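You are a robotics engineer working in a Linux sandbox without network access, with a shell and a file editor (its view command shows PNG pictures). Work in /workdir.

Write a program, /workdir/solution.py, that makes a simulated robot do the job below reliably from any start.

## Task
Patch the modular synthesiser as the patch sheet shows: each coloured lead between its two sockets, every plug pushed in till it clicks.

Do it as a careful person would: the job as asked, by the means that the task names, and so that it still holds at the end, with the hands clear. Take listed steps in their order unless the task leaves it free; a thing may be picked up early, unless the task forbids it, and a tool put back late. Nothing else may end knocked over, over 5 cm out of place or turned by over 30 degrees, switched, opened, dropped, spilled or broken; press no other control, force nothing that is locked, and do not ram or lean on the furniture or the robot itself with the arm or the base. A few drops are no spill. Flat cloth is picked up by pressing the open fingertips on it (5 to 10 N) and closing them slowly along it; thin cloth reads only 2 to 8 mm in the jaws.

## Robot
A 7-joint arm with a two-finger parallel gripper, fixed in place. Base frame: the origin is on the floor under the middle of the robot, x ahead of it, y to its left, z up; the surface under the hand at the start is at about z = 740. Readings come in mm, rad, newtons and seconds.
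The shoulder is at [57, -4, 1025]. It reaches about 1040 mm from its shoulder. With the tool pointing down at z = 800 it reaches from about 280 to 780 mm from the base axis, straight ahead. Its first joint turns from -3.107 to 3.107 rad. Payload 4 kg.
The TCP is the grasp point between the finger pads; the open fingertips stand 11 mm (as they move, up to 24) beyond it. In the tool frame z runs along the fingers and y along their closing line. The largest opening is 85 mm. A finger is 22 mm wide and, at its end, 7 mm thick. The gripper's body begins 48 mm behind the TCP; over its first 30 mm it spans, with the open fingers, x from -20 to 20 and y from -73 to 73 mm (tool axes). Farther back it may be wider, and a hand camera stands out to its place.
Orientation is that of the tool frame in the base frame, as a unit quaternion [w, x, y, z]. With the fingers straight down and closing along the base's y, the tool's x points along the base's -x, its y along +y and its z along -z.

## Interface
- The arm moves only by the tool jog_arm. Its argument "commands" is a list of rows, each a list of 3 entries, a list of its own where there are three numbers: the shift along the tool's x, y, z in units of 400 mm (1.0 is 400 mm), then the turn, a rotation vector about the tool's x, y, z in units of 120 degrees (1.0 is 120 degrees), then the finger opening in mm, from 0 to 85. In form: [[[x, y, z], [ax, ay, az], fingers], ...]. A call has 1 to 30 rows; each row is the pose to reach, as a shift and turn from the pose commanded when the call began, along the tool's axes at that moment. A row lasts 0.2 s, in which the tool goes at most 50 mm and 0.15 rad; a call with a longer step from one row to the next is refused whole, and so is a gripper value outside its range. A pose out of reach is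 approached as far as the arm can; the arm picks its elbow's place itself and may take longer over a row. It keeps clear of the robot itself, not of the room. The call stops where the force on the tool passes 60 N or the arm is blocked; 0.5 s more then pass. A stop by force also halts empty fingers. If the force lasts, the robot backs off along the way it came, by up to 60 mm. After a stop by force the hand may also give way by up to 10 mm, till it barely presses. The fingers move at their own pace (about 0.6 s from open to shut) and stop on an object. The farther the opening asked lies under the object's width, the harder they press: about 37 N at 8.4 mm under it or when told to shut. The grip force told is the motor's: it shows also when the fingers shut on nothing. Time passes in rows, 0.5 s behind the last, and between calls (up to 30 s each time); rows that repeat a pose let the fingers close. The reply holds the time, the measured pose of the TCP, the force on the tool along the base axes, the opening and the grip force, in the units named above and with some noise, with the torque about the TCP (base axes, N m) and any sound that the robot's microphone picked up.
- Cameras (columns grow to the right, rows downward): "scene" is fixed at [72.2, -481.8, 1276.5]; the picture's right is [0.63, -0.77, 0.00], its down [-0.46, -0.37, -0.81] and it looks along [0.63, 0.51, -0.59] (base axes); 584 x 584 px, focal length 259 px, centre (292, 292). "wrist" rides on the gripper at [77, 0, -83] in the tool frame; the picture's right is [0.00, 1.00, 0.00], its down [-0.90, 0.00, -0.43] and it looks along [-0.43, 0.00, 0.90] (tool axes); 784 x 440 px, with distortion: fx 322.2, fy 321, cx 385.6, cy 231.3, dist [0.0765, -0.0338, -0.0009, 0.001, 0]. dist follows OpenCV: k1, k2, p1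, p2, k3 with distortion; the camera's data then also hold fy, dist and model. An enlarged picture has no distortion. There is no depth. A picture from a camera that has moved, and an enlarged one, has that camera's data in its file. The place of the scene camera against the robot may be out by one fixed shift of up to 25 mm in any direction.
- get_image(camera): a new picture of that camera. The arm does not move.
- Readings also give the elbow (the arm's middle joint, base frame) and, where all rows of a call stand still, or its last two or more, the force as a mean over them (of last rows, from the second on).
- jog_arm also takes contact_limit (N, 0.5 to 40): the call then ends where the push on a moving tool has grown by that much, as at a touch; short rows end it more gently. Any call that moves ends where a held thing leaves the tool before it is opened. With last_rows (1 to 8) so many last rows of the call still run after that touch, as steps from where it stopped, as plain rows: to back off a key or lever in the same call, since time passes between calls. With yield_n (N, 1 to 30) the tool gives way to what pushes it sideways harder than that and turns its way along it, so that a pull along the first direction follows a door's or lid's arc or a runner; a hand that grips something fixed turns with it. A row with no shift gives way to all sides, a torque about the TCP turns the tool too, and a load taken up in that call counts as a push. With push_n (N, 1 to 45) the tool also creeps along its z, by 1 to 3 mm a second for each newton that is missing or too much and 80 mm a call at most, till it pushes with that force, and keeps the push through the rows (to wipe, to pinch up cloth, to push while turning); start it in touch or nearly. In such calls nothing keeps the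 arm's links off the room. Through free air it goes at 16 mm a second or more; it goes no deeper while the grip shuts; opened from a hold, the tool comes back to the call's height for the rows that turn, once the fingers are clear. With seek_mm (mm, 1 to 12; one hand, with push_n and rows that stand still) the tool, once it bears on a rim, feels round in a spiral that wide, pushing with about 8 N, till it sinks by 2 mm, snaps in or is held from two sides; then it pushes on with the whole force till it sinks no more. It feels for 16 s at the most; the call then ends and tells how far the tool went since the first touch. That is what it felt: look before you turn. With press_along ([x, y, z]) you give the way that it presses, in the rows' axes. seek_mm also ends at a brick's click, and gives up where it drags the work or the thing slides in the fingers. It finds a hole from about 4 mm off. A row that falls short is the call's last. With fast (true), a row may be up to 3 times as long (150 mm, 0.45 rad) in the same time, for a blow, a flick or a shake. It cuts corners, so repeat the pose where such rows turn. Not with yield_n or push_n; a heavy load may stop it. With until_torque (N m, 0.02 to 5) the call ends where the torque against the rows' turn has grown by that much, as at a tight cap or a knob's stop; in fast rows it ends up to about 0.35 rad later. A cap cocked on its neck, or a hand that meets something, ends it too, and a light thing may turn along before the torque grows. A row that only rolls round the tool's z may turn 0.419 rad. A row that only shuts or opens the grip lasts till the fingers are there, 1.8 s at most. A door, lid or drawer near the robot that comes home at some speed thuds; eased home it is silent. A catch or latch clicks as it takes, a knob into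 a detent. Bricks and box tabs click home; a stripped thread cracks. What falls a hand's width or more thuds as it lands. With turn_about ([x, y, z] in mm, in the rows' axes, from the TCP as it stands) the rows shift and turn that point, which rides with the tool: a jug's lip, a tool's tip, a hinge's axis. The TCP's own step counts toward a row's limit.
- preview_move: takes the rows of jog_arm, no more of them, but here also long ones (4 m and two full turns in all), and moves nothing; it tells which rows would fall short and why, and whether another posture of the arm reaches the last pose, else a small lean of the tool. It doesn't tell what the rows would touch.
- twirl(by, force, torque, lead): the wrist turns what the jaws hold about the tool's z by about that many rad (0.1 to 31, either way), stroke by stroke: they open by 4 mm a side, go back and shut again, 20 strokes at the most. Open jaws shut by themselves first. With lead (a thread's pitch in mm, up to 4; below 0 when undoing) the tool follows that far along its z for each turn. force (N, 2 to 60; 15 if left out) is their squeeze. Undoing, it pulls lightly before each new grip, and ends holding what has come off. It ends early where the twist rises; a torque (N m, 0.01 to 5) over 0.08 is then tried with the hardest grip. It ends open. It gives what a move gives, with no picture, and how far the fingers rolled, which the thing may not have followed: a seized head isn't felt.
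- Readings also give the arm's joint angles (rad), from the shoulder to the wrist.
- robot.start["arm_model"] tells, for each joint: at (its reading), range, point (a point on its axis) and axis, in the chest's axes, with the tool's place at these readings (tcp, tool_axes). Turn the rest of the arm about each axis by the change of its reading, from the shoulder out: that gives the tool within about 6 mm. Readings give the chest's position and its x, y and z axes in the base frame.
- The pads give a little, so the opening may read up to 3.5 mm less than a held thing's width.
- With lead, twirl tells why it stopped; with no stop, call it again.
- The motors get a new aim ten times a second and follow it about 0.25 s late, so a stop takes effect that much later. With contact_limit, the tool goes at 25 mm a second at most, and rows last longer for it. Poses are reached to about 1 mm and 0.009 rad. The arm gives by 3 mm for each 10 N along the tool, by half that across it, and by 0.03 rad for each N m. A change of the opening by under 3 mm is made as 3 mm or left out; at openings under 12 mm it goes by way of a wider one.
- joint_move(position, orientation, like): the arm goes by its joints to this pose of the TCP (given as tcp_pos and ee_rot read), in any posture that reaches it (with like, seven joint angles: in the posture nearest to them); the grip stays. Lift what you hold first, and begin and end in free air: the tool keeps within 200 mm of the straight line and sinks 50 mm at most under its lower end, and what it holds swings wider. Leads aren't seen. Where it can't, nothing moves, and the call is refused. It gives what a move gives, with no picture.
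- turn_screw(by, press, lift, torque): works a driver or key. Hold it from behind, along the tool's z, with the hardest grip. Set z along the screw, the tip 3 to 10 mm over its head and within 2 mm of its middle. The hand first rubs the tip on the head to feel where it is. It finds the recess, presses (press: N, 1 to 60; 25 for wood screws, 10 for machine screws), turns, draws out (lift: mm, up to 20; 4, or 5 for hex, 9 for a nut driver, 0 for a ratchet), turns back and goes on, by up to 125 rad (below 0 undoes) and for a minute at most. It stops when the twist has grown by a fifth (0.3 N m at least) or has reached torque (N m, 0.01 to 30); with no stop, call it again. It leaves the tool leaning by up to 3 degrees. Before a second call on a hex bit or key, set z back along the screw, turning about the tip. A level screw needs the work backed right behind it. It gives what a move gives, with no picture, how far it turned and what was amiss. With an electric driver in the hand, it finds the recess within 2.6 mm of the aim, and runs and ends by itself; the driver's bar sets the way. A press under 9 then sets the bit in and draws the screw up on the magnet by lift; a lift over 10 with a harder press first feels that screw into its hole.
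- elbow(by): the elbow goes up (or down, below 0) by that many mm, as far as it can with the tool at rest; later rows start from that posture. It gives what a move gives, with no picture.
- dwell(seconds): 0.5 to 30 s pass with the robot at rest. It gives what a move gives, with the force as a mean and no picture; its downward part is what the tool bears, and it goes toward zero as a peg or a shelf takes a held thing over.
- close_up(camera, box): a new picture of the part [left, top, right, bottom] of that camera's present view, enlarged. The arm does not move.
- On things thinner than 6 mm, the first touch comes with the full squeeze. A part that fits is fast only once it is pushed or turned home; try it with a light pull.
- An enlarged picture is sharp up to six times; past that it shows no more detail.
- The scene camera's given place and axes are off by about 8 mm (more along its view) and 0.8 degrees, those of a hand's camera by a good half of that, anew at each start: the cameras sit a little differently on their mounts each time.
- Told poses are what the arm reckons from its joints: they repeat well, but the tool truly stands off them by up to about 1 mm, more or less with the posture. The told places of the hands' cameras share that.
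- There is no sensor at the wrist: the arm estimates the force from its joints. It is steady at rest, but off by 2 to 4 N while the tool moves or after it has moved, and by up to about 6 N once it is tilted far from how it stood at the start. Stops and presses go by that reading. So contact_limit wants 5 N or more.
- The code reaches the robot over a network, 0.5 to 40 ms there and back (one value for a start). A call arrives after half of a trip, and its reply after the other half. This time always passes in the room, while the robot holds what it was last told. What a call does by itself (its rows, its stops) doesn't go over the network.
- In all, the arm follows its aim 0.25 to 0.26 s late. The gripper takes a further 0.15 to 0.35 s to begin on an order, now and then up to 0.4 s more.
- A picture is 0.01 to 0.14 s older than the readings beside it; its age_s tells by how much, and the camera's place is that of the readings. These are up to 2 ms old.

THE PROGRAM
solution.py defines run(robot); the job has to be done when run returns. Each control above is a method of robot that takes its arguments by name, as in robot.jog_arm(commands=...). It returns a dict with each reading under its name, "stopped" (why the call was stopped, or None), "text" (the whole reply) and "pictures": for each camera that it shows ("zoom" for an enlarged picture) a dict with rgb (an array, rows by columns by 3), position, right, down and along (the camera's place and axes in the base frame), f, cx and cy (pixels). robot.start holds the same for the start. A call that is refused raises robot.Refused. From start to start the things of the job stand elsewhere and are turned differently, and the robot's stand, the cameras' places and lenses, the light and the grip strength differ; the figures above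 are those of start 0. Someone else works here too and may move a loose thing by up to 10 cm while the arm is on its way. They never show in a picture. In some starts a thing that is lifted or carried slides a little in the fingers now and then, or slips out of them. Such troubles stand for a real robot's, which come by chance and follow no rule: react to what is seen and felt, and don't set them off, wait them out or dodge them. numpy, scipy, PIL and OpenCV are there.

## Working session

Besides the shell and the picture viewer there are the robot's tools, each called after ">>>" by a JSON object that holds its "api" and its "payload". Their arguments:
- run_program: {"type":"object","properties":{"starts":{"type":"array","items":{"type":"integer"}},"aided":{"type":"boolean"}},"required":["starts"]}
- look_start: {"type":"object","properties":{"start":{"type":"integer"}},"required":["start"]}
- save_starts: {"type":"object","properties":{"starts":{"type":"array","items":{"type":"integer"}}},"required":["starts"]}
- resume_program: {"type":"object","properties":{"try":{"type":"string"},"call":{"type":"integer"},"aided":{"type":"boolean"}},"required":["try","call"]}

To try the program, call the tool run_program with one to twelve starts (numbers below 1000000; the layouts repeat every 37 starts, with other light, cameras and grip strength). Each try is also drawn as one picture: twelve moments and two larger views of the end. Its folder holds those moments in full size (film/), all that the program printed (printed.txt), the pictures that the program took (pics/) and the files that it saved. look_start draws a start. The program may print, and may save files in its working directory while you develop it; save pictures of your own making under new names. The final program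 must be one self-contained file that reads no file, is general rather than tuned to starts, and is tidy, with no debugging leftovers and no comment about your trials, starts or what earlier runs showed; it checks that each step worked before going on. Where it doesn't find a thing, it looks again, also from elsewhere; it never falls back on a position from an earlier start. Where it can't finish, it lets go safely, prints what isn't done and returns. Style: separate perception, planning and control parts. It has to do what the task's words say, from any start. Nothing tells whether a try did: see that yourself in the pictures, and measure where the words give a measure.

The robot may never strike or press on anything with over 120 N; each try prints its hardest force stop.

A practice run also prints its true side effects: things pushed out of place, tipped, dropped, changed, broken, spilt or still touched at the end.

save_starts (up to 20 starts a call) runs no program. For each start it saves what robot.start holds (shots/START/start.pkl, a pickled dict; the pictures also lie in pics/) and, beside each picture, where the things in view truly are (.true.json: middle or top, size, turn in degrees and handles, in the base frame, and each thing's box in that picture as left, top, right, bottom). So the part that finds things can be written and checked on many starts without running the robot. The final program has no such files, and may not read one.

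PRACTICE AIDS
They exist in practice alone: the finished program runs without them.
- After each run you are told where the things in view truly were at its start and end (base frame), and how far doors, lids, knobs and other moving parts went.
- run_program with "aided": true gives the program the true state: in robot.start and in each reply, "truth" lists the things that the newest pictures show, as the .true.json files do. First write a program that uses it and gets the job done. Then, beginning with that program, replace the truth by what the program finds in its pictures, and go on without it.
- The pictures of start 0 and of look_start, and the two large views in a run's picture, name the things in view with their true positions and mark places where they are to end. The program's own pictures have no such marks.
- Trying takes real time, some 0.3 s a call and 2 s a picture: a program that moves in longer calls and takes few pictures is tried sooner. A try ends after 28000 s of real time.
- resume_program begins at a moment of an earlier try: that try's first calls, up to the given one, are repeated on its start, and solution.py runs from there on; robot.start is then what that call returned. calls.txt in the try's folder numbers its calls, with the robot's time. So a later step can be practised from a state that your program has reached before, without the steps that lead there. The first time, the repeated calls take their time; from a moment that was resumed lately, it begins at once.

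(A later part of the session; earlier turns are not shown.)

```bash
cd /workdir/dev; cat src/55_paths.py src/60_choice.py
```

```text
# =============================================================================
# Planning: poses and paths
# =============================================================================

GRASP_OPENING = 24.0
TRAVEL_HEIGHT = 215.0
CARRY_HEIGHT = 173.0
STANDOFF = PIN_LENGTH + 32.0
EASY_STRAIN = 0.04

# Where a plug is looked at from on the way down to it, as (aside, over the grasp).
CLOSE_LOOKS = ((45.0, 125.0), (-20.0, 85.0))

# A free plug hangs so far behind the held one, and its tip so much lower than the cord is long.
HANG_BEHIND, HANG_EXTRA = 75.0, 58.0
HANG_CLEARANCE = 105.0
LANE_FRONT = 100.0

# To get a front foot over a cord, the case is tipped by that angle, and that end is swung so far back.
HOP_TIP, HOP_LENGTH = 7.0, 55.0
HOP_SAG = 4.0


def viewpoint(target, azimuth, tilt, distance):
    """The pose in which the camera has the target in the middle of its picture."""
    pose = Pose(np.zeros(3), azimuth, tilt)
    return pose.shifted(target - direction(azimuth, tilt + CAMERA_LEAN - 95) * distance - pose.to_base(CAMERA_PLACE))


def reachable_viewpoint(kinematics, desk_z, target, azimuth, tilt, distance):
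    """A pose near that viewpoint that the arm reaches, and its postures."""
    changes = grid((0, -12, 12, -25, 25, -45), (0, -10, 10, -20))
    for more_azimuth, more_tilt in sorted(changes, key=lambda change: np.abs(change).sum()):
        pose = viewpoint(target, azimuth + more_azimuth, tilt + more_tilt, distance)
        pose = kinematics.within_reach(pose.at_height(max(pose.place[2], desk_z + TRAVEL_HEIGHT)))
        postures = kinematics.postures(pose)
        if postures:
            return pose, postures
    return None, []


def grasp_pose(plug, tilt, flipped, desk_z, lean=0.0):
    """The pose with the fingertips astride a plug on the desk.

    The camera is on the cord's side (flipped: on the pin's), and the fingers tilt away from it.
    """
    pose = Pose(np.zeros(3), plug.azimuth + 180 * flipped, tilt + (-plug.pitch if flipped else plug.pitch), lean)
    corner = np.abs(np.sin(np.radians([pose.tilt, lean]))) @ (FINGER_HALF_WIDTH, GRASP_OPENING / 2 + 7)
    tips = plug.point(17.5) * (1, 1, 0) + UP * (max(desk_z + 1.3, plug.place[2] - 8) + corner)
    return pose.shifted(tips - pose.to_base((0, 0, FINGER_TIP)))


def holding(grip, goal):
    """The pose that brings a plug, held as the grip says in tool axes, to the goal."""
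    x, _, z = grip.axis
    if x < 0:
        pose = Pose(np.zeros(3), goal.azimuth, math.degrees(math.atan2(z, -x)) + goal.pitch)
    else:
        pose = Pose(np.zeros(3), goal.azimuth + 180, math.degrees(math.atan2(-z, x)) - goal.pitch)
    return pose.shifted(goal.place - pose.to_base(grip.place))


def inserting_pose(kinematics, synth, grip, number, gap):
    """The pose that holds a plug so far from home before its socket, aslant where the arm needs it; or None."""
    tip = synth.socket(number) - synth.inward * (gap - PIN_LENGTH)
    for slant in (-1.5, 3, -6, 7):
        axis = direction(synth.azimuth, PANEL_SLOPE - 90 + slant)
        pose = holding(grip, Plug(grip.colour, tip - axis * (PIN_LENGTH + GRIP_POINT), axis))
        if (not kinematics.overreach(pose) and not kinematics.overreach(pose.shifted(synth.inward * (gap + 6)))
                and clears_things(pose.shifted(synth.inward * (gap - 12)), PLUG_WIDTH, synth, 0.0)):
            return pose
    return None


def overhead(kinematics, pose, desk_z):
    """A pose above that one, from which the arm may go elsewhere by its joints."""
    return kinematics.within_reach(kinematics.leaning_out(pose.at_height(desk_z + TRAVEL_HEIGHT)))


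def close_looks(kinematics, grasp, synth):
    """The poses from which a plug is looked at on the way down to it, the first one away from the case."""
    left = heading(grasp.azimuth + 90)
    away = max((left, -left), key=lambda way: synth.case_distance(grasp.place + way * 20))
    return [kinematics.within_reach(grasp.shifted(away * aside + UP * height)) for aside, height in CLOSE_LOOKS]


def ways_in(kinematics, grasp, synth):
    """The poses in which the fingers may come down, on a plug or before or behind it, to slide along it then."""
    poses = [grasp.shifted(heading(grasp.azimuth) * shift) for shift in (12, -12, 24, -24, 36)]
    return [grasp] + [pose for pose in poses
                      if clears_things(pose, GRASP_OPENING, synth) and not kinematics.overreach(pose)]


def finger_ways(grasp, desk_z):
    """The points through which the fingertips come down to a grasp, as a grid of places by heights."""
    across = GRASP_OPENING / 2 + np.array([0.0, 3, 6, 9])
    tips = grasp.to_base(grid(np.arange(-12, 13, 3), (*across, *-across), (FINGER_TIP,)))
    return tips[:, None] * (1, 1, 0) + np.outer(desk_z + np.arange(3, 70, 3), UP)


@dataclass(frozen=True)
class Move:
    """One plug's way to a socket, or to a better place on the desk.

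    With a draw, the plug first goes there, to pull its cord out from under the case.  With a park, the
    whole lead is lifted and its other plug, the twin, is laid down there.  The hand turns by the turn.
    """
    plug: Plug
    tilt: float
    flipped: bool
    goal: Plug
    turn: float
    socket: int = None
    twin: Plug = None
    park: np.ndarray = None
    draw: np.ndarray = None
    lean: float = 0.0
    posture: np.ndarray = None

    def grasp(self, desk_z):
        return grasp_pose(self.plug, self.tilt, self.flipped, desk_z, self.lean)

    def stages(self, synth, kinematics, start, grip):
        """The corners of the path from just over the grasp, by the names of its stages."""
        def raised(pose, height):
            return kinematics.within_reach(pose.at_height(synth.desk_z + height))

        def aloft(spot, clearance):
            place = spot * (1, 1, 0) + heading(end.azimuth) * HANG_BEHIND
            place[2] = synth.desk_z + clearance + CORD_LENGTH[self.plug.colour] + HANG_EXTRA
            return kinematics.within_reach(kinematics.leaning_out(Pose(place, end.azimuth)))

        end = holding(grip, self.goal).turned_near(start.azimuth + self.turn)
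        if self.socket is None:
            low = [raised(start, 52), raised(end, 52)]
            clear = all(clears_things(pose, PLUG_WIDTH, synth, 5.0) for pose in resampled(low, 25))
            return {"shift": low if clear else [raised(start, CARRY_HEIGHT), raised(end, CARRY_HEIGHT)],
                    "lower": [end]}
        stages = {}
        if self.draw is not None:
            far = kinematics.leaning_out(replace(start, place=self.draw)).blend(replace(start, place=self.draw), 0.5)
            stages["draw"] = [raised(start, 55), kinematics.within_reach(far)]
            start = stages["draw"][-1]
        over_start = raised(kinematics.leaning_out(start), CARRY_HEIGHT)
        over_end = raised(end, CARRY_HEIGHT)
        if self.park is None:
            return {**stages, "lift": [over_start, over_end], "approach": [end]}
        spots = hanging_route(synth, self.twin.point(BOOT_END), self.park)
        touch = aloft(self.park, -12)
        drop = over_end.place[2] - touch.place[2]
        return {**stages,
                "lift": [over_start, aloft(spots[0], 45)],
                "cross": [aloft(spot, HANG_CLEARANCE) for spot in spots],
                "lay": [touch.blend(over_end, share).at_height(touch.place[2] + drop * share ** 1.5)
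                        for share in np.linspace(0, 1, 7)],
                "approach": [end]}


def hanging_route(synth, first, last):
    """The places over which a hanging plug goes, in front of the case rather than over it."""
    line = np.linspace(first, last, 30) * (1, 1, 0) + UP * synth.desk_z
    if synth.case_distance(line[5:]).min() > 45:
        return [first, last]
    right = synth.desk_coordinates(first)[0]
    return [first, synth.on_desk((np.clip(right, -CASE_HALF_WIDTH - 60, CASE_HALF_WIDTH + 60), LANE_FRONT, 0)), last]


def fine_path(kinematics, start, corners, stride):
    """Evenly spaced poses from the start through the corners, all within reach."""
    return [kinematics.within_reach(pose) for pose in resampled([start, *corners], stride)]


def clear_path(synth, path):
    return all(clears_things(pose, PLUG_WIDTH, synth, 1.0) for pose in path)


def easiest_posture(kinematics, postures, path):
    """Of the postures from which the arm gets along the path, the one with least strain, and that strain."""
    best = (math.inf, None)
    for posture in postures:
        track = kinematics.follow(posture, path) if best[0] > EASY_STRAIN else None
        if track:
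            strains = [kinematics.strain(joints) for joints in track]
            best = min(best, (max(strains) / 2 + strains[-1], posture), key=lambda option: option[0])
    return best


def rehearsed(move, synth, kinematics):
    """The move with a posture in which the arm gets through it, or None; a hanging lead may turn either way."""
    grasp = move.grasp(synth.desk_z)
    grip = move.plug.in_tool(grasp)
    entry = overhead(kinematics, grasp, synth.desk_z)
    postures = kinematics.postures(entry)
    for turn in [move.turn] + ([] if move.park is None else [move.turn - math.copysign(360, move.turn)]):
        stages = replace(move, turn=turn).stages(synth, kinematics, grasp, grip)
        corners = [*close_looks(kinematics, grasp, synth), grasp, *itertools.chain(*stages.values())]
        path = fine_path(kinematics, entry, corners, 40)
        if move.socket:
            path += resampled([path[-1], path[-1].shifted(synth.inward * STANDOFF)], 40)
        _, posture = easiest_posture(kinematics, postures if clear_path(synth, path) else [], path)
        if posture is not None:
            return replace(move, turn=turn, posture=posture)
    return None


def approach_from_above(kinematics, desk_z, poses):
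    """A pose over the first of these and a posture in it from which the arm gets through them, or None."""
    if any(kinematics.overreach(pose) for pose in poses):
        return None
    entry = overhead(kinematics, poses[0], desk_z)
    _, posture = easiest_posture(kinematics, kinematics.postures(entry), fine_path(kinematics, entry, poses, 40))
    return None if posture is None else (entry, posture)


def cheek_grasps(synth, side, station):
    """The poses with the fingertips astride that wooden cheek, so far up its slope, the best first.

    The more the fingers tilt, the nearer the wrist stays to the shoulder, and the more the arm can lift.
    """
    spot = synth.on_panel((side * (CASE_HALF_WIDTH - CHEEK_WIDTH / 2), station, 0))
    for tilt, way in grid((PANEL_SLOPE, 42, 30, 18, 5), (1, -1)):
        pose = Pose(np.zeros(3), synth.azimuth + 90 * (1 - way), tilt * way)
        corner = FINGER_HALF_WIDTH * math.sin(math.radians(PANEL_SLOPE - tilt))
        yield pose.shifted(spot - synth.inward * corner - pose.to_base((0, 0, FINGER_TIP)))


def hop_corners(synth, grasp, goal):
    """The corners by which a hand that holds the case tips it, swings it to the goal, and sets it down."""
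    raised = synth.tipped(grasp, HOP_TIP).shifted(UP * HOP_SAG)
    return [raised, synth.carried(raised, goal), synth.carried(grasp, goal)]


def cheek_approach(kinematics, synth, side, station, goal):
    """A grasp of that cheek with which the arm can take the case to the goal, and the way to it; or None."""
    for grasp in cheek_grasps(synth, side, station):
        way = approach_from_above(kinematics, synth.desk_z,
                                  [grasp.shifted(-synth.inward * 30), grasp, *hop_corners(synth, grasp, goal)])
        if way:
            return grasp, way
    return None


# =============================================================================
# Planning: which plug goes where next
# =============================================================================

INSERTING_TILTS, STRETCHING_TILTS = (18.0, 22.0, 14.0, 27.0), (32.0, 37.0)
SHIFTING_TILTS, STRETCHING_LEANS = (0.0, 14.0, -14.0, 26.0, -26.0, -38.0, 38.0, -50.0), (7.0, -7.0, 12.0, -12.0)
LOOP_FRONT = 185.0
SHIFT_COST = 3.5

# A twin touches down so much nearer to the first socket than the cord is long, and the cord then springs
# back.  It comes to rest (so far aside of that socket, turned so far from the sockets' way) when it is laid
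# on the side to which the cord bends, and when it is laid against the bend.
PARK_SLACK = 100.0
TWIN_WITH_BEND, TWIN_AGAINST_BEND = (185.0, 66.0), (115.0, 83.0)

# Places beside a plug, as (behind the shoulder, aside): between the jaws, under the fingers, and the room
# that a laid plug wants.
JAW_PRINT = grid(np.arange(6, 33, 2), (-12, -10, -8, 8, 10, 12))
FINGER_PRINT = grid(np.arange(6, 37, 2), (-25, -22, -19, -16, -13, -10, 10, 13, 16, 19, 22, 25))
PLUG_ROOM = grid(np.arange(-40, 71, 4), np.arange(-36, 37, 4))


def beside(plug, pattern):
    return plug.point(pattern[:, 0]) + heading(plug.azimuth + 90) * pattern[:, 1:]


def cheapest(options, most=None):
    """The (cost, option) pairs whose cost is finite, the cheapest first."""
    return sorted((option for option in options if option[0] < math.inf), key=lambda option: option[0])[:most]


@dataclass(frozen=True)
class Parking:
    """A way to begin a lead: its first socket, and the side, place and room for the twin."""
    socket: int
    side: int
    spot: np.ndarray
    room: np.ndarray


class History:
    """What has been tried: the plugs whose move failed, the shifts of each lead, and the parkings by socket and side."""

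    def __init__(self):
        self.failures = []
        self.shifts = collections.Counter()
        self.parks = collections.Counter()

    def note(self, move, synth):
        if move.socket is None:
            self.shifts[move.plug.colour] += 1
        elif move.park is not None:
            self.parks[move.socket, np.sign(synth.desk_coordinates(move.park)[0] - RINGS[move.socket - 1, 0])] += 1


def bend_side(plug, twin):
    """The side (1 right, -1 left) to which the cord bends, as seen along the plug."""
    return math.copysign(1, (twin.place - plug.place) @ heading(plug.azimuth - 90))


class Planner:
    """Chooses the next move in a scene. Costs are in no unit; 1 is a small drawback."""

    def __init__(self, scene, patch, kinematics, history):
        self.scene, self.synth = scene, scene.synth
        self.patch = patch
        self.kinematics = kinematics
        self.history = history
        self.waiting = frozenset(colour for colour in patch if len(self.free_sockets(colour)) == 2)
        for name in ("inserting_tilts", "parkings", "lead_cost", "first_cost", "order_cost"):
            setattr(self, name, functools.lru_cache(maxsize=None)(getattr(self, name)))

    def free_sockets(self, colour):
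        return [number for number in self.patch[colour] if number not in self.scene.seated]

    def pairs(self, colour):
        """Each loose plug of that lead, with the other one (or itself, where there is none)."""
        plugs = self.scene.loose[colour]
        return list(zip(plugs, plugs[::-1]))

    # ---- single plugs
< truncated lines 326-341 >
..."""
        def reaches(tilt):
            grip = level.in_tool(grasp_pose(level, tilt, False, 0))
            return not any(self.kinematics.overreach(holding(grip, self.synth.plug_at(number, colour, gap)))
                           for gap in (-12, STANDOFF))

        level = lying_plug(colour, np.zeros(3), 0, 0)
        tilts = list(filter(reaches, INSERTING_TILTS)) or filter(reaches, STRETCHING_TILTS)
        return sorted(tilts, key=lambda tilt: not reaches(tilt - 3))

    def grasping_tilts(self, plug, number):
        return [tilt for tilt in self.inserting_tilts(plug.colour, number) if self.can_grasp(plug, tilt)]

    def last_moves(self, plug, number):
        """The moves of a lead's second plug to its socket, turning it so that the cord does not wind round it."""
        first = next(other for other in self.patch[plug.colour] if other != number)
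        side = math.copysign(90, self.synth.desk_coordinates(plug.place)[0] - RINGS[first - 1, 0])
        turn = side + wrap(self.synth.azimuth - plug.azimuth - side)
        goal = self.synth.plug_at(number, plug.colour, STANDOFF)
        return [Move(plug, tilt, False, goal, turn, number) for tilt in self.grasping_tilts(plug, number)[:3]]

    def gets_home(self, plug, number):
        return any(rehearsed(move, self.synth, self.kinematics) for move in self.last_moves(plug, number)[:2])

    def lying_there(self, colour, waiting):
        """The other leads that lie as they were seen, once only these are still waiting."""
        return [other for other in self.patch if other != colour and (other in waiting or other not in self.waiting)]

    def grasp_cost(self, plug, waiting):
        """For what lies between the jaws and under the fingers."""
        others = self.lying_there(plug.colour, waiting)
        points = beside(plug, FINGER_PRINT)
        return (0.5 * max(0.0, BODY_RADIUS + 1 - self.scene.plug_distance(points, [plug]))
                + 20 * self.scene.covered(points, others).mean()
                + 30 * self.scene.covered(beside(plug, JAW_PRINT), others).mean())

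    def resting_cost(self, plug, number):
        """For a plug that is to be laid there and picked up again for that socket, other leads apart."""
        ends = plug.point([-PIN_LENGTH, BOOT_END])
        edge, case = self.scene.edge_margin(ends).min(), self.synth.case_distance(ends).min()
        if edge < 10 or case < 25:
            return math.inf
        strays = [lying_plug(plug.colour, plug.place + heading(way) * 25, plug.azimuth + turn, self.synth.desk_z)
                  for way, turn in ((0, 20), (90, -20), (180, -20), (270, 20))]
        awkward = sum(not self.grasping_tilts(stray, number) for stray in strays)
        return max(0.0, 55 - edge) / 10 + max(0.0, 55 - case) / 15 + 1.2 * awkward

    def crowding_cost(self, colour, room, waiting):
        """For laying a plug in that room, among leads of which these are still on the desk and the rest fitted."""
        right, front, _ = self.synth.desk_coordinates(room).T
        cost = 25 * self.scene.covered(room, self.lying_there(colour, waiting)).mean()
        for other in set(self.patch) - {colour} - waiting:
            low, high = sorted(RINGS[np.array(self.patch[other]) - 1, 0])
            cost += 12 * np.mean((right > low - 15) & (right < high + 15) & (front < LOOP_FRONT))
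        return cost

    def sweeping_cost(self, anchor, plug, goal):
        """For the other leads over which a cord from the anchor sweeps as its plug is taken to the goal."""
        fan = np.linspace(anchor, np.linspace(plug.place, goal.point(-PIN_LENGTH), 30), 60).reshape(-1, 3)
        return 60 * self.scene.covered(fan, self.lying_there(plug.colour, self.waiting)).mean()

    def laying_cost(self, plug, number):
        return self.resting_cost(plug, number) + self.crowding_cost(plug.colour, beside(plug, PLUG_ROOM), self.waiting)

    # ---- the order of the leads

    def parkings(self, colour, bend):
        """The ways to lay the twin of a lead whose cord bends to that side, with their costs."""
        synth, options = self.synth, []
        for (first, second), side in itertools.product(itertools.permutations(self.patch[colour]), (1, -1)):
            right = RINGS[first - 1, 0]
            touch = right + side * (CORD_LENGTH[colour] - PARK_SLACK)
            front = np.clip(self.scene.edge_margin(synth.on_desk((touch, 0, 0))) - 75, 50, 100)
            aside, turn = TWIN_WITH_BEND if side == bend else TWIN_AGAINST_BEND
            twin = lying_plug(colour, synth.on_desk((right + side * aside, 42 + 0.75 * front, 0)),
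                              synth.azimuth - side * turn, synth.desk_z)
            room = synth.on_desk(grid(np.linspace(right + side * (aside - 65), touch + side * 15, 40),
                                      front + np.arange(-30, 61, 4), (0,)))
            cost = (min(self.resting_cost(twin, second), 12.0) + 4.0 * (not self.gets_home(twin, second))
                    + 3.0 * (side * (second - first) < 0) + 1.0 * (side != bend) + 6.0 * self.history.parks[first, side])
            options.append((cost, Parking(first, side, synth.on_desk((touch, front, 0)), room)))
        return options

    def parking_costs(self, colour, bend, waiting):
        """The ways to lay the twin among the leads, of which these are still on the desk."""
        return [(cost + self.crowding_cost(colour, parking.room, waiting), parking)
                for cost, parking in self.parkings(colour, bend)]

    def lead_cost(self, colour, other):
        """For fitting a lead while the other is on the desk: for lifting it from under that, or burying that."""
        low, high = sorted(RINGS[np.array(self.patch[colour]) - 1, 0])
        loop = self.synth.on_desk(grid(np.arange(low - 15, high + 16, 3), np.arange(30, LOOP_FRONT, 3), (0,)))
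        return min(self.scene.covered(loop, [other]).sum() / 25, 6.0) + 8.0 * self.scene.lies_under(colour, other)

    def first_cost(self, colour, waiting):
        """The cost of fitting the waiting leads, this one first and the rest in their best order."""
        rest = waiting - {colour}
        own = min((cost + self.grasp_cost(plug, rest) + SHIFT_COST * (not self.grasping_tilts(plug, parking.socket))
                   for plug, twin in self.pairs(colour)
                   for cost, parking in self.parking_costs(colour, bend_side(plug, twin), rest)), default=0.0)
        return own + sum(self.lead_cost(colour, other) for other in rest) + self.order_cost(rest)

    def order_cost(self, waiting):
        return min((self.first_cost(colour, waiting) for colour in waiting), default=0.0)

    def lead_order(self):
        """The waiting leads, the best one to begin with first."""
        failed = [plug.colour for plug in self.history.failures[-4:]]
        return sorted(self.waiting, key=lambda colour: (
            self.first_cost(colour, self.waiting) + 3.0 * max(0, failed.count(colour) - 1), colour))

    # ---- moves

    def draws(self, twin):
        """The places, the best first, to which a plug may be drawn to get its cord out from under the case."""
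        entries = self.scene.entries(twin.colour)
        if not entries:
            return [None]
        middle = np.mean(entries, axis=0)
        core = np.clip(middle, (70 - CASE_HALF_WIDTH, 70 - CASE_BACK, 0), (CASE_HALF_WIDTH - 70, CASE_FRONT - 70, 0))
        outward = azimuth_of(self.synth.desk_axes @ (middle - core))
        return [twin.point(BOOT_END) + heading(outward + turn) * CORD_LENGTH[twin.colour] * share + UP * 110
                for share, turn in ((0.8, 0), (0.8, -25), (0.8, 25), (0.55, 0))]

    def first_moves(self, plug, twin, bend):
        """The moves that begin a lead with that plug, with their costs."""
        turn, draws = wrap(self.synth.azimuth - plug.azimuth), self.draws(twin)
        for cost, parking in self.parking_costs(plug.colour, bend, self.waiting):
            goal = self.synth.plug_at(parking.socket, plug.colour, STANDOFF)
            for (i, tilt), (j, draw) in itertools.product(enumerate(self.grasping_tilts(plug, parking.socket)[:2]),
                                                          enumerate(draws)):
                yield cost + 0.5 * (i + j), Move(plug, tilt, False, goal, turn, parking.socket, twin, parking.spot, draw)

    def inserting_moves(self, plug, twin, bend):
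        """The moves of a plug straight to a socket, with their costs."""
        sockets = self.free_sockets(plug.colour)
        if len(sockets) == 2:
            return list(self.first_moves(plug, twin, bend))
        return [(0.3 * i + max(0.0, abs(move.turn) - 130) / 15, move)
                for i, move in enumerate(self.last_moves(plug, sockets[0]))]

    def moves_to(self, plug, goals):
        """Moves of the plug to these (cost, goal) on the desk, with their costs."""
        number = self.free_sockets(plug.colour)[0]
        grasps = self.shifting_grasps(plug)
        goals = [(cost, goal) for cost, goal in goals if grasps and self.scene.edge_margin(goal.place) > 30
                 and self.scene.plug_distance(goal.point([-PIN_LENGTH, 0, GRIP_POINT, BOOT_END]), [plug]) > 32]
        for cost, goal in cheapest((cost + self.laying_cost(goal, number), goal) for cost, goal in goals):
            usable = itertools.islice((grasp for grasp in grasps if self.can_grasp(goal, *grasp[:2])), 3)
            yield [(cost + 0.5 * rank, Move(plug, tilt, flipped, goal, wrap(goal.azimuth - plug.azimuth), lean=lean))
                   for rank, (tilt, flipped, lean) in enumerate(usable)]

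    def shifting_goals(self, plug):
        """Places near a plug at which it could be picked up for a socket, with their costs."""
        colour = plug.colour
        anchors = [self.synth.socket(number) for number in self.patch[colour] if number in self.scene.seated]
        for distance, way, turn in grid((60, 110, 160, 230), np.arange(0, 360, 30), (0, -40, 40, -80, 80)):
            goal = lying_plug(colour, plug.place + heading(way) * distance, plug.azimuth + turn, self.synth.desk_z)
            tethered = all(np.linalg.norm(goal.point(BOOT_END) - anchor) < CORD_LENGTH[colour] - 60 for anchor in anchors)
            if tethered and self.can_grasp(goal, INSERTING_TILTS[1]):
                yield SHIFT_COST + 2.5 * self.history.shifts[colour] + (distance - 60) / 60 + abs(turn) / 50, goal

    def best_shift(self, plug, twin, bound):
        """The move to a better place that costs least with the move to a socket after it, if under the bound."""
        best, bend, found = (bound, None), bend_side(plug, twin), 0
        for moves in itertools.islice(self.moves_to(plug, self.shifting_goals(plug)), 50):
            if moves and moves[0][0] < best[0] and found < 6:
                goal = moves[0][1].goal
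                sequel, _ = self.first_possible(self.inserting_moves(goal, twin, bend), best[0] - moves[0][0], 4)
                cost, move = self.first_possible(moves, best[0] - sequel) if sequel < math.inf else (sequel, None)
                if move:
                    best, found = (cost + sequel, move), found + 1
        return best if best[1] else (math.inf, None)

    def tightening_move(self, colour, side):
        """A move that draws a cord out from under the case or, if it lies round that foot, tight against the foot."""
        foot = self.synth.front_foot(side)
        wanted = self.scene.slack(colour, side) + 25
        moves = []
        for plug, twin in self.pairs(colour):
            way = azimuth_of(plug.place - foot)
            apart = math.copysign(1, wrap(way - azimuth_of(twin.place - foot)))
            length = np.linalg.norm((plug.place - foot)[:2])
            goals = []
            for swing, share, turn in grid(np.arange(0, 91, 10), (1, 0.75, 0.5), (1, 0.5)):
                goal = lying_plug(colour, foot + heading(way + apart * swing) * (length + wanted * share),
                                  way + apart * swing * turn, self.synth.desk_z)
                goals.append((swing / 25 + 8 * (1 - share) + self.grasp_cost(plug, self.waiting)
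                              + self.sweeping_cost(foot, plug, goal), goal))
            moves += itertools.chain(*itertools.islice(self.moves_to(plug, goals), 10))
        return self.first_possible(moves)[1]

    def first_possible(self, moves, bound=math.inf, most=24):
        """The cheapest of the moves under the bound that the arm gets through, with its cost."""
        for cost, move in cheapest(moves, most):
            move = rehearsed(move, self.synth, self.kinematics) if cost < bound else None
            if move:
                return cost, move
        return math.inf, None

    def best_move(self, colour):
        """The best move of a plug of that lead, or None."""
        options = []
        for plug, twin in self.pairs(colour):
            failures = sum(np.linalg.norm(failed.place - plug.place) < 20 for failed in self.history.failures)
            own = self.grasp_cost(plug, self.waiting) + 2.0 * failures
            cost, move = self.first_possible(self.inserting_moves(plug, twin, bend_side(plug, twin)))
            options.append((own + cost + 2.0 * failures, move, own, plug, twin))
        best = min((option[:2] for option in options), key=lambda option: option[0], default=(math.inf, None))
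        for _, _, own, plug, twin in options:
            if best[0] > own + SHIFT_COST:
                cost, shift = self.best_shift(plug, twin, best[0] - own)
                best = (own + cost, shift) if shift else best
        return best[1]

    def next_move(self):
        """The best move towards beginning a lead, or None."""
        return next(filter(None, map(self.best_move, self.lead_order())), None)

    def laying_path(self, colour, number, tether, tilt, pose, joints):
        """The corners by which a plug that is held before that socket is laid down within reach of its tether."""
        synth, goals = self.synth, []
        for aside, front, turn in grid((0, -50, 50, -100, 100), (90, 115, 140), (0, -30, 30)):
            spot = synth.on_desk((RINGS[number - 1, 0] + aside, front, 0))
            goal = lying_plug(colour, spot, synth.azimuth + turn, synth.desk_z)
            if tether is None or 100 < np.linalg.norm(spot - tether) < CORD_LENGTH[colour] - 50:
                goals.append((self.laying_cost(goal, number) + abs(aside) / 60 + abs(turn) / 40, goal))
        for (_, goal), more_tilt in itertools.product(cheapest(goals, 8), (0, 15, 30)):
            end = grasp_pose(goal, tilt + more_tilt, False, synth.desk_z).shifted(UP * 3).turned_near(pose.azimuth)
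            corners = [self.kinematics.within_reach(corner.at_height(synth.desk_z + CARRY_HEIGHT))
                       for corner in (pose, end)] + [end]
            path = fine_path(self.kinematics, pose, corners, 40)[1:]
            if not self.kinematics.overreach(end) and clear_path(synth, path) and self.kinematics.follow(joints, path):
                return corners
        return None
```

```bash
cd /workdir/dev; cat src/35_plugs.py src/40_scene.py src/34_desk.py
```

```text
# =============================================================================
# Perception: plugs
# =============================================================================

def grid(*axes):
    return np.array(list(itertools.product(*axes)), float)


# Points of a plug seen from above, as (behind the shoulder, aside), that have its colour or have not.
PLUG_BODY = grid((9, 14, 20, 26, 31), (-4.5, 0, 4.5))
PLUG_BOOT = grid((38, 42, 46), (0,))
PLUG_FLANKS = grid((10, 20, 30), (-13, 13))
PLUG_BOOT_FLANKS = grid((43, 47), (-8, 8))
PLUG_PIN = grid((-1, -6, -12), (-3, 0, 3))


def plug_on_desk(view, colour, spot):
    """The level plug near that spot that best fits the colours, and how well it does (0 to 1)."""
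    trials = grid(np.arange(0, 360, 10), np.arange(-8, 9, 2), (-2, 0, 2))
    angles = np.radians(trials[:, 0])
    axes = np.column_stack([np.cos(angles), np.sin(angles), 0 * angles])
    sides = np.cross(UP, axes)
    places = spot + axes * trials[:, 1:2] + sides * trials[:, 2:]

    def share(pattern):
        points = (places[:, None] + axes[:, None] * (GRIP_POINT - pattern[:, :1])
                  + sides[:, None] * pattern[:, 1:])
        return view.sample(view.colour(colour), points).mean(axis=1)

    scores = (0.7 * share(PLUG_BODY) + 0.3 * share(PLUG_BOOT) - 0.6 * share(PLUG_PIN)
              - 0.4 * share(PLUG_FLANKS) - 0.3 * share(PLUG_BOOT_FLANKS))
    best = scores.argmax()
    return Plug(colour, places[best], axes[best]), scores[best]


def body_outline(plug, eye):
    """Points on the outline of a plug's coloured body as seen from the eye, and their neighbours along it."""
    aside = unit(np.cross(plug.axis, eye - plug.place))
    toward = np.cross(aside, plug.axis)
    from_behind = (eye - plug.point(BODY_BACK)) @ plug.axis < 0
    back_arc = np.array((104, 114, 124, 134) if from_behind else (44, 52, 60, 68))
    sides = grid(np.linspace(BODY_FRONT + 3, BODY_BACK - 3, 6), (-87, 87))
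    rims = np.vstack([grid((BODY_FRONT,), np.linspace(-56, 56, 8)), grid((BODY_BACK,), [*back_arc, *-back_arc])])

    def on_body(stations):
        angles = np.radians(stations[:, 1:])
        return plug.point(stations[:, 0]) + BODY_RADIUS * (toward * np.cos(angles) + aside * np.sin(angles))

    return on_body(np.vstack([sides, rims])), on_body(np.vstack([sides + (1, 0), rims + (0, 2)]))


def match_outline(view, plug, reach):
    """For each point of the outline: its outward normal, the nearest edge of the colour, and whether it is one."""
    points, neighbours = map(view.project, body_outline(plug, view.place))
    normals = (neighbours - points) @ [[0, 1], [-1, 0]]
    normals /= np.linalg.norm(normals, axis=1, keepdims=True) + 1e-9
    normals *= np.sign(np.sum(normals * (points - points.mean(axis=0)), axis=1, keepdims=True))
    scale = view.mm_per_pixel(plug.place)
    gap = max(1.0, 0.4 / scale)
    count = math.ceil(2 * reach / scale / gap) + 4
    offsets = np.arange(-count, count + 1) * gap / 2
    lines = (points[:, None] + normals[:, None] * offsets[:, None]).astype(np.float32)
    colour, shade = (cv2.remap(image, lines[..., 0], lines[..., 1], cv2.INTER_LINEAR, borderMode=cv2.BORDER_REPLICATE)
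                     for image in (view.colour(plug.colour), view.shade(plug.colour)))
    inner, outer = np.maximum.accumulate(colour, axis=1)[:, 2:-6], colour[:, 8:]
    falls = np.maximum(0.7 * (colour[:, 2:-6] - colour[:, 6:-2]) + 1.3 * (shade[:, 2:-6] - shade[:, 6:-2]), 0)
    falls *= np.clip(0.4 + inner / 0.25, 0, 1) * np.clip((0.8 - outer) / 0.5, 0, 1)
    offsets = offsets[4:-4]
    steepest = offsets[np.argmax(falls * (1 - 0.4 * np.abs(offsets) / offsets[-1]), axis=1)]
    weights = falls * (np.abs(offsets - steepest[:, None]) < 1.2 * gap) + 1e-9
    edges = points + normals * (weights @ offsets / weights.sum(axis=1))[:, None]
    return normals, edges, weights.max(axis=1) > 0.3


def fit_plug(views, plug, frame, doubt, reaches=(4.0, 2.0, 1.2)):
    """Fit a plug to its outline in the views; returns the fit and the share of the outline that agrees.

    The doubt is how far it may lie off the given one: along the frame's three axes (mm), and
    turned about the frame's second and third (degrees).
    """
    doubt = np.array(doubt, float)
    values = np.zeros(5)

    def moved(change):
        change = change * doubt
        return Plug(plug.colour, plug.place + frame @ change[:3],
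                    turn_matrix(frame[:, 1:] @ np.radians(change[3:])) @ plug.axis)

    def errors(change):
        trial = moved(change)
        return np.concatenate([
            np.sum(normals * (view.project(body_outline(trial, view.place)[0]) - edges), axis=1)
            * view.mm_per_pixel(trial.place) for view, (normals, edges, _) in zip(views, matches)])

    for reach in reaches:
        matches = [match_outline(view, moved(values), reach) for view in views]
        found = np.concatenate([match[2] for match in matches])
        misses = errors(values)
        slopes = np.column_stack([(errors(values + step) - misses) / 0.01 for step in 0.01 * np.eye(5)])
        step = np.zeros(5)
        for tolerance in (reach, reach / 2, reach / 4):
            weights = found / (1 + ((misses + slopes @ step) / tolerance) ** 2) / 0.5 ** 2
            step = -np.linalg.solve((slopes.T * weights) @ slopes + np.eye(5), (slopes.T * weights) @ misses + values)
        values = values + step
    leeway = 0.4 + 0.5 * max(view.mm_per_pixel(plug.place) for view in views)
    return moved(values), float(np.mean(found & (np.abs(errors(values)) < leeway)))


def level_frame(azimuth):
    return np.column_stack([heading(azimuth), heading(azimuth + 90), UP])


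def lying_plug(colour, spot, azimuth, desk_z):
    return Plug(colour, spot * (1, 1, 0) + UP * (desk_z + AXIS_HEIGHT), heading(azimuth))


def loose_plugs(view, synth, colour):
    """The plugs of that colour that one picture shows on the desk, each with a score."""
    spots = synth.on_desk(desk_grid(AXIS_HEIGHT))
    body = blur(view.sample(view.colour(colour), spots), 3.5 / DESK_CELL)
    found = []
    for column, row in peaks(body, int(12 / DESK_CELL), 0.5, 16):
        spot = spots[row, column]
        if not well_seen(view, synth, spot):
            continue
        plug, score = plug_on_desk(view, colour, spot)
        if score > 0.4:
            plug, agreement = fit_plug([view], plug, level_frame(plug.azimuth), (5, 5, 0.5, 3, 15))
            if agreement > 0.5 and view.shows(plug.point([0, BOOT_END])).all():
                found.append((score * agreement / view.mm_per_pixel(spot) ** 0.5, plug))
    return found


def distinct_plugs(scored):
    """The best of each group of sightings of one plug, best first."""
    plugs = []
    for _, plug in sorted(scored, key=lambda sighting: -sighting[0]):
        if all(np.linalg.norm(plug.place - other.place) > 13 for other in plugs):
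            plugs.append(plug)
    return plugs


def plug_close_up(views, plug, desk_z):
    """A loose plug as close views show it: flat on the desk, unless a raised one fits clearly better."""
    frame = level_frame(plug.azimuth)
    flat, flat_agreement = fit_plug(views, lying_plug(plug.colour, plug.place, plug.azimuth, desk_z), frame,
                                    (6, 6, 0.3, 0.5, 15))
    if flat_agreement > 0.85:
        return flat, flat_agreement
    sight = unit(views[-1].place - plug.place)
    guesses = [Plug(plug.colour, plug.place + sight * rise / sight[2], direction(plug.azimuth, pitch))
               for rise, pitch in ((3, 0), (4, -12), (10, 0), (10, 15), (14, -22), (24, -35))]
    fits = [fit_plug(views, guess, frame, (8, 8, 8, 15, 15), (5.0, 3.0, 2.0, 1.2)) for guess in guesses]
    raised, agreement = max(fits, key=lambda fit: fit[1])
    clearly = agreement > flat_agreement + 0.1 and raised.place[2] > desk_z + AXIS_HEIGHT - 1.5
    return (raised, agreement) if clearly else (flat, flat_agreement)


def lead_volume(views, points):
    """For each of a grid of points in space, whether all the views show a lead of one colour there."""
    return np.max([np.min([view.sample(view.colour(colour), points) for view in views], axis=0)
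                   for colour in LEAD_CHROMA], axis=0) > 0.5


def seated_gap(views, synth, number, colour):
    """How far the plug of that colour stands out from home in that socket; None where none shows there."""
    def filled(plug):
        shares = [0.0]
        for view in views:
            outline = body_outline(plug, view.place)[0]
            inside = outline + 0.3 * (plug.place - outline)
            if view.shows(inside).all():
                shares.append(view.sample(view.colour(colour), inside[None]).mean())
        return max(shares)

    plug = max((synth.plug_at(number, colour, gap) for gap in (0, 7, 14, 21)), key=filled)
    if filled(plug) < 0.4:
        return None
    clear = [view for view in views if view.shows(plug.place)]
    plug, _ = fit_plug(clear, plug, synth.panel_axes[:, [2, 0, 1]], (8, 0.5, 0.5, 1, 1))
    return (synth.socket(number) - plug.point(0)) @ synth.inward


def held_plug(view, pose, expected):
    """The plug between the fingers, in tool axes, or None. It may have slid or turned about the closing line."""
    def fit(forward, down, turn):
        guess = Plug(expected.colour, expected.place + (forward, 0, down),
                     turn_matrix((0, math.radians(turn), 0)) @ expected.axis)
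        return fit_plug([view], guess.in_base(pose), pose.axes, (6, 1.5, 4, 10, 1))

    plug, agreement = fit(0, 0, 0)
    if agreement < 0.8:
        plug, agreement = max(itertools.starmap(fit, grid((0, -6, 6), (0, -4, 4), (0, -15, 15))), key=lambda f: f[1])
    return plug.in_tool(pose) if agreement > 0.6 else None


# =============================================================================
# Perception: the whole scene
# =============================================================================

@dataclass(frozen=True)
class Scene:
    """What a round of looks has shown: the colours in the sockets, the loose plugs, and maps of the cords."""
    synth: Synth
    edge: tuple
    seated: dict
    loose: dict
    maps: dict

    @staticmethod
    def seen_in(views, synth, seated, edge=None):
        loose = {}
        for colour in LEAD_CHROMA:
            plugs = distinct_plugs([found for view in views for found in loose_plugs(view, synth, colour)])
            loose[colour] = plugs[:2 - list(seated.values()).count(colour)]
        if edge is None:
            inside = [plug.place for plugs in loose.values() for plug in plugs]
            edge = front_edge(views, synth, np.array([synth.on_desk((0, 100, 0)), *inside]))
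        return Scene(synth, edge, seated, loose, lead_maps(views, synth))

    def edge_margin(self, points):
        """How far the points lie inside the desk's front edge."""
        return (self.edge[0] - np.asarray(points)) @ self.edge[1]

    def covered(self, points, colours):
        """For each point, how far leads of those colours lie there."""
        right, front, _ = self.synth.desk_coordinates(points).T
        rows = np.clip((front - DESK_FRONT[0]) / DESK_CELL + 0.5, 0, len(DESK_FRONT) - 1).astype(int)
        columns = np.clip((right - DESK_RIGHT[0]) / DESK_CELL + 0.5, 0, len(DESK_RIGHT) - 1).astype(int)
        return sum((self.maps[colour][rows, columns] for colour in colours), np.zeros(len(rows)))

    def plug_distance(self, points, ignored):
        """The least level distance from the points to the axis of a loose plug."""
        stations = np.linspace(-PIN_LENGTH, BOOT_END, 20)
        axes = [plug.point(stations) for plugs in self.loose.values() for plug in plugs
                if not any(plug is other for other in ignored)]
        if not axes:
            return math.inf
        return np.linalg.norm((np.vstack(axes)[:, None] - points)[..., :2], axis=-1).min()

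    def lies_under(self, colour, other):
        """Whether the other lead crosses over this one, which then shows in two pieces there."""
        masks = [(self.maps[name] > 0.4).astype(np.uint8) for name in (colour, other)]
        meetings = cv2.dilate(cv2.dilate(masks[0], disc(2)) & cv2.dilate(masks[1], disc(2)), disc(4))
        count, labels = cv2.connectedComponents(meetings)
        pieces = np.zeros(2)
        for label in range(1, count):
            pieces += [cv2.connectedComponents(mask * (labels == label))[0] for mask in masks]
        return pieces[0] > pieces[1]

    def entries(self, colour):
        """The places, in desk coordinates, where a cord of that colour goes under the case."""
        half, front = CASE_HALF_WIDTH + 10, CASE_FRONT + 10
        corners = [(-half, -CASE_BACK, 0), (-half, front, 0), (half, front, 0), (half, -CASE_BACK, 0)]
        ring = np.vstack([np.linspace(a, b, int(math.dist(a, b))) for a, b in zip(corners, corners[1:])])
        shown = np.flatnonzero(self.covered(self.synth.on_desk(ring), [colour]) > 0.4)
        return [ring[run].mean(axis=0) for run in np.split(shown, np.flatnonzero(np.diff(shown) > 6) + 1)
                if len(run) > 1]

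    def ringed_foot(self, colour, leeway):
        """The side (1 right, -1 left, else 0) of the front foot round which that cord may lie.

        Its two strands then run to either side of the foot, and it is long enough to get behind it.
        """
        plugs = self.loose[colour]
        if len(plugs) < 2:
            return 0
        places = self.synth.desk_coordinates([plug.place for plug in plugs]) * (1, 1, 0)
        for side, pair in itertools.product((1, -1), itertools.combinations(self.entries(colour), 2)):
            foot = np.array([side * FOOT_ASIDE, FOOT_FRONT, 0])
            strands = list(zip(places, min(pair, pair[::-1], key=lambda ends: sum(map(math.dist, places, ends)))))
            length = sum(math.dist(place, entry) + math.dist(entry, foot) for place, entry in strands)
            asides = [np.cross(unit(entry - place), foot - place)[2] for place, entry in strands]
            if length < CORD_LENGTH[colour] + 25 + leeway and min(asides) < leeway and max(asides) > -leeway:
                return side
        return 0

    def slack(self, colour, side):
        """How much longer a cord is than the straight way from its plugs round that foot."""
        foot = self.synth.front_foot(side)
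        return CORD_LENGTH[colour] - 20 - sum(math.dist(plug.point(BOOT_END), foot) for plug in self.loose[colour])




# =============================================================================
# Perception: the desk
# =============================================================================

DESK_CELL = 2.0
DESK_RIGHT, DESK_FRONT = np.arange(-660, 661, DESK_CELL), np.arange(-220, 401, DESK_CELL)


def desk_grid(height):
    """The desk coordinates of the cells of a map, at that height."""
    right, front = np.meshgrid(DESK_RIGHT, DESK_FRONT)
    return np.stack([right, front, np.full_like(right, height)], axis=-1)


def hidden_by_synth(view, synth, points):
    """Whether the case, or the room that seated plugs take, lies between the camera and the points."""
    points = np.asarray(points)
    rise = np.arange(4.0, CASE_HEIGHT, 8).reshape(-1, *[1] * points.ndim)
    line = points + (view.place - points) * rise / np.maximum(view.place[2] - points[..., 2:], 1)
    along, slope, outward = np.moveaxis((line - synth.origin) @ synth.panel_axes, -1, 0)
    seated = (np.abs(along) < MODULE_EDGES[-1]) & (np.abs(slope) < 9) & (outward < BODY_BACK)
    return np.any((synth.case_distance(line) < 2) | seated, axis=0)


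def well_seen(view, synth, points):
    """Whether the points of the desk are in the picture, unhidden, and not seen at a slant."""
    sight = view.place - points
    steep = sight[..., 2] > 0.55 * np.linalg.norm(sight, axis=-1)
    return view.shows(points, border=4) & steep & ~hidden_by_synth(view, synth, points)


def front_edge(views, synth, inside):
    """The desk's front edge, as a point on it and its outward normal.

    It is the line beyond the inside points along which all views show a step.
    """
    cells = synth.on_desk(desk_grid(0.0))
    steps, seen = 0.0, 0.0
    for view in views:
        shown = view.shows(cells, border=6)
        shade = cv2.GaussianBlur(np.log(view.sample(view.grey, cells) + 8), (0, 0), sigmaX=4, sigmaY=0.7)
        steps = steps + shown * np.minimum(np.abs(np.gradient(shade, axis=0)) / 0.04, 1)
        seen = seen + shown
    inside = synth.desk_coordinates(inside)
    columns = np.arange(len(DESK_RIGHT))
    best = (0.45, 0.0, inside[:, 1].max())
    for slope in np.arange(-0.3, 0.3, 0.004):
        fronts = np.arange((inside[:, 1] - slope * inside[:, 0]).max() - 10, DESK_FRONT[-1], DESK_CELL)
        rows = np.rint((fronts[:, None] + slope * DESK_RIGHT - DESK_FRONT[0]) / DESK_CELL).astype(int)
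        within = (rows >= 0) & (rows < len(DESK_FRONT))
        rows = rows * within
        support = (steps[rows, columns] * within).sum(axis=1) / ((seen[rows, columns] * within).sum(axis=1) + 100)
        if len(fronts):
            best = max(best, (support.max(), slope, fronts[support.argmax()]))
    _, slope, front = best
    return synth.on_desk((0, front, 0)), synth.desk_axes @ unit((-slope, 1, 0))


def lead_maps(views, synth):
    """For each colour, a map of the desk of where it shows; each cell is taken from the nearest view of it."""
    cells = synth.on_desk(desk_grid(3.0))
    coarse = cells[::4, ::4]
    nearness = []
    for view in views:
        seen = cv2.resize(well_seen(view, synth, coarse).astype(np.float32), cells.shape[1::-1]) > 0.9
        seen &= blur(view.sample(view.grey, cells), 4) > 0.35 * np.percentile(view.grey, 75)
        nearness.append(seen / np.linalg.norm(cells - view.place, axis=-1))
    nearest, seen = np.argmax(nearness, axis=0), np.max(nearness, axis=0) > 0
    return {colour: seen * np.choose(nearest, [view.sample(view.colour(colour), cells) for view in views])
            for colour in LEAD_CHROMA}
```

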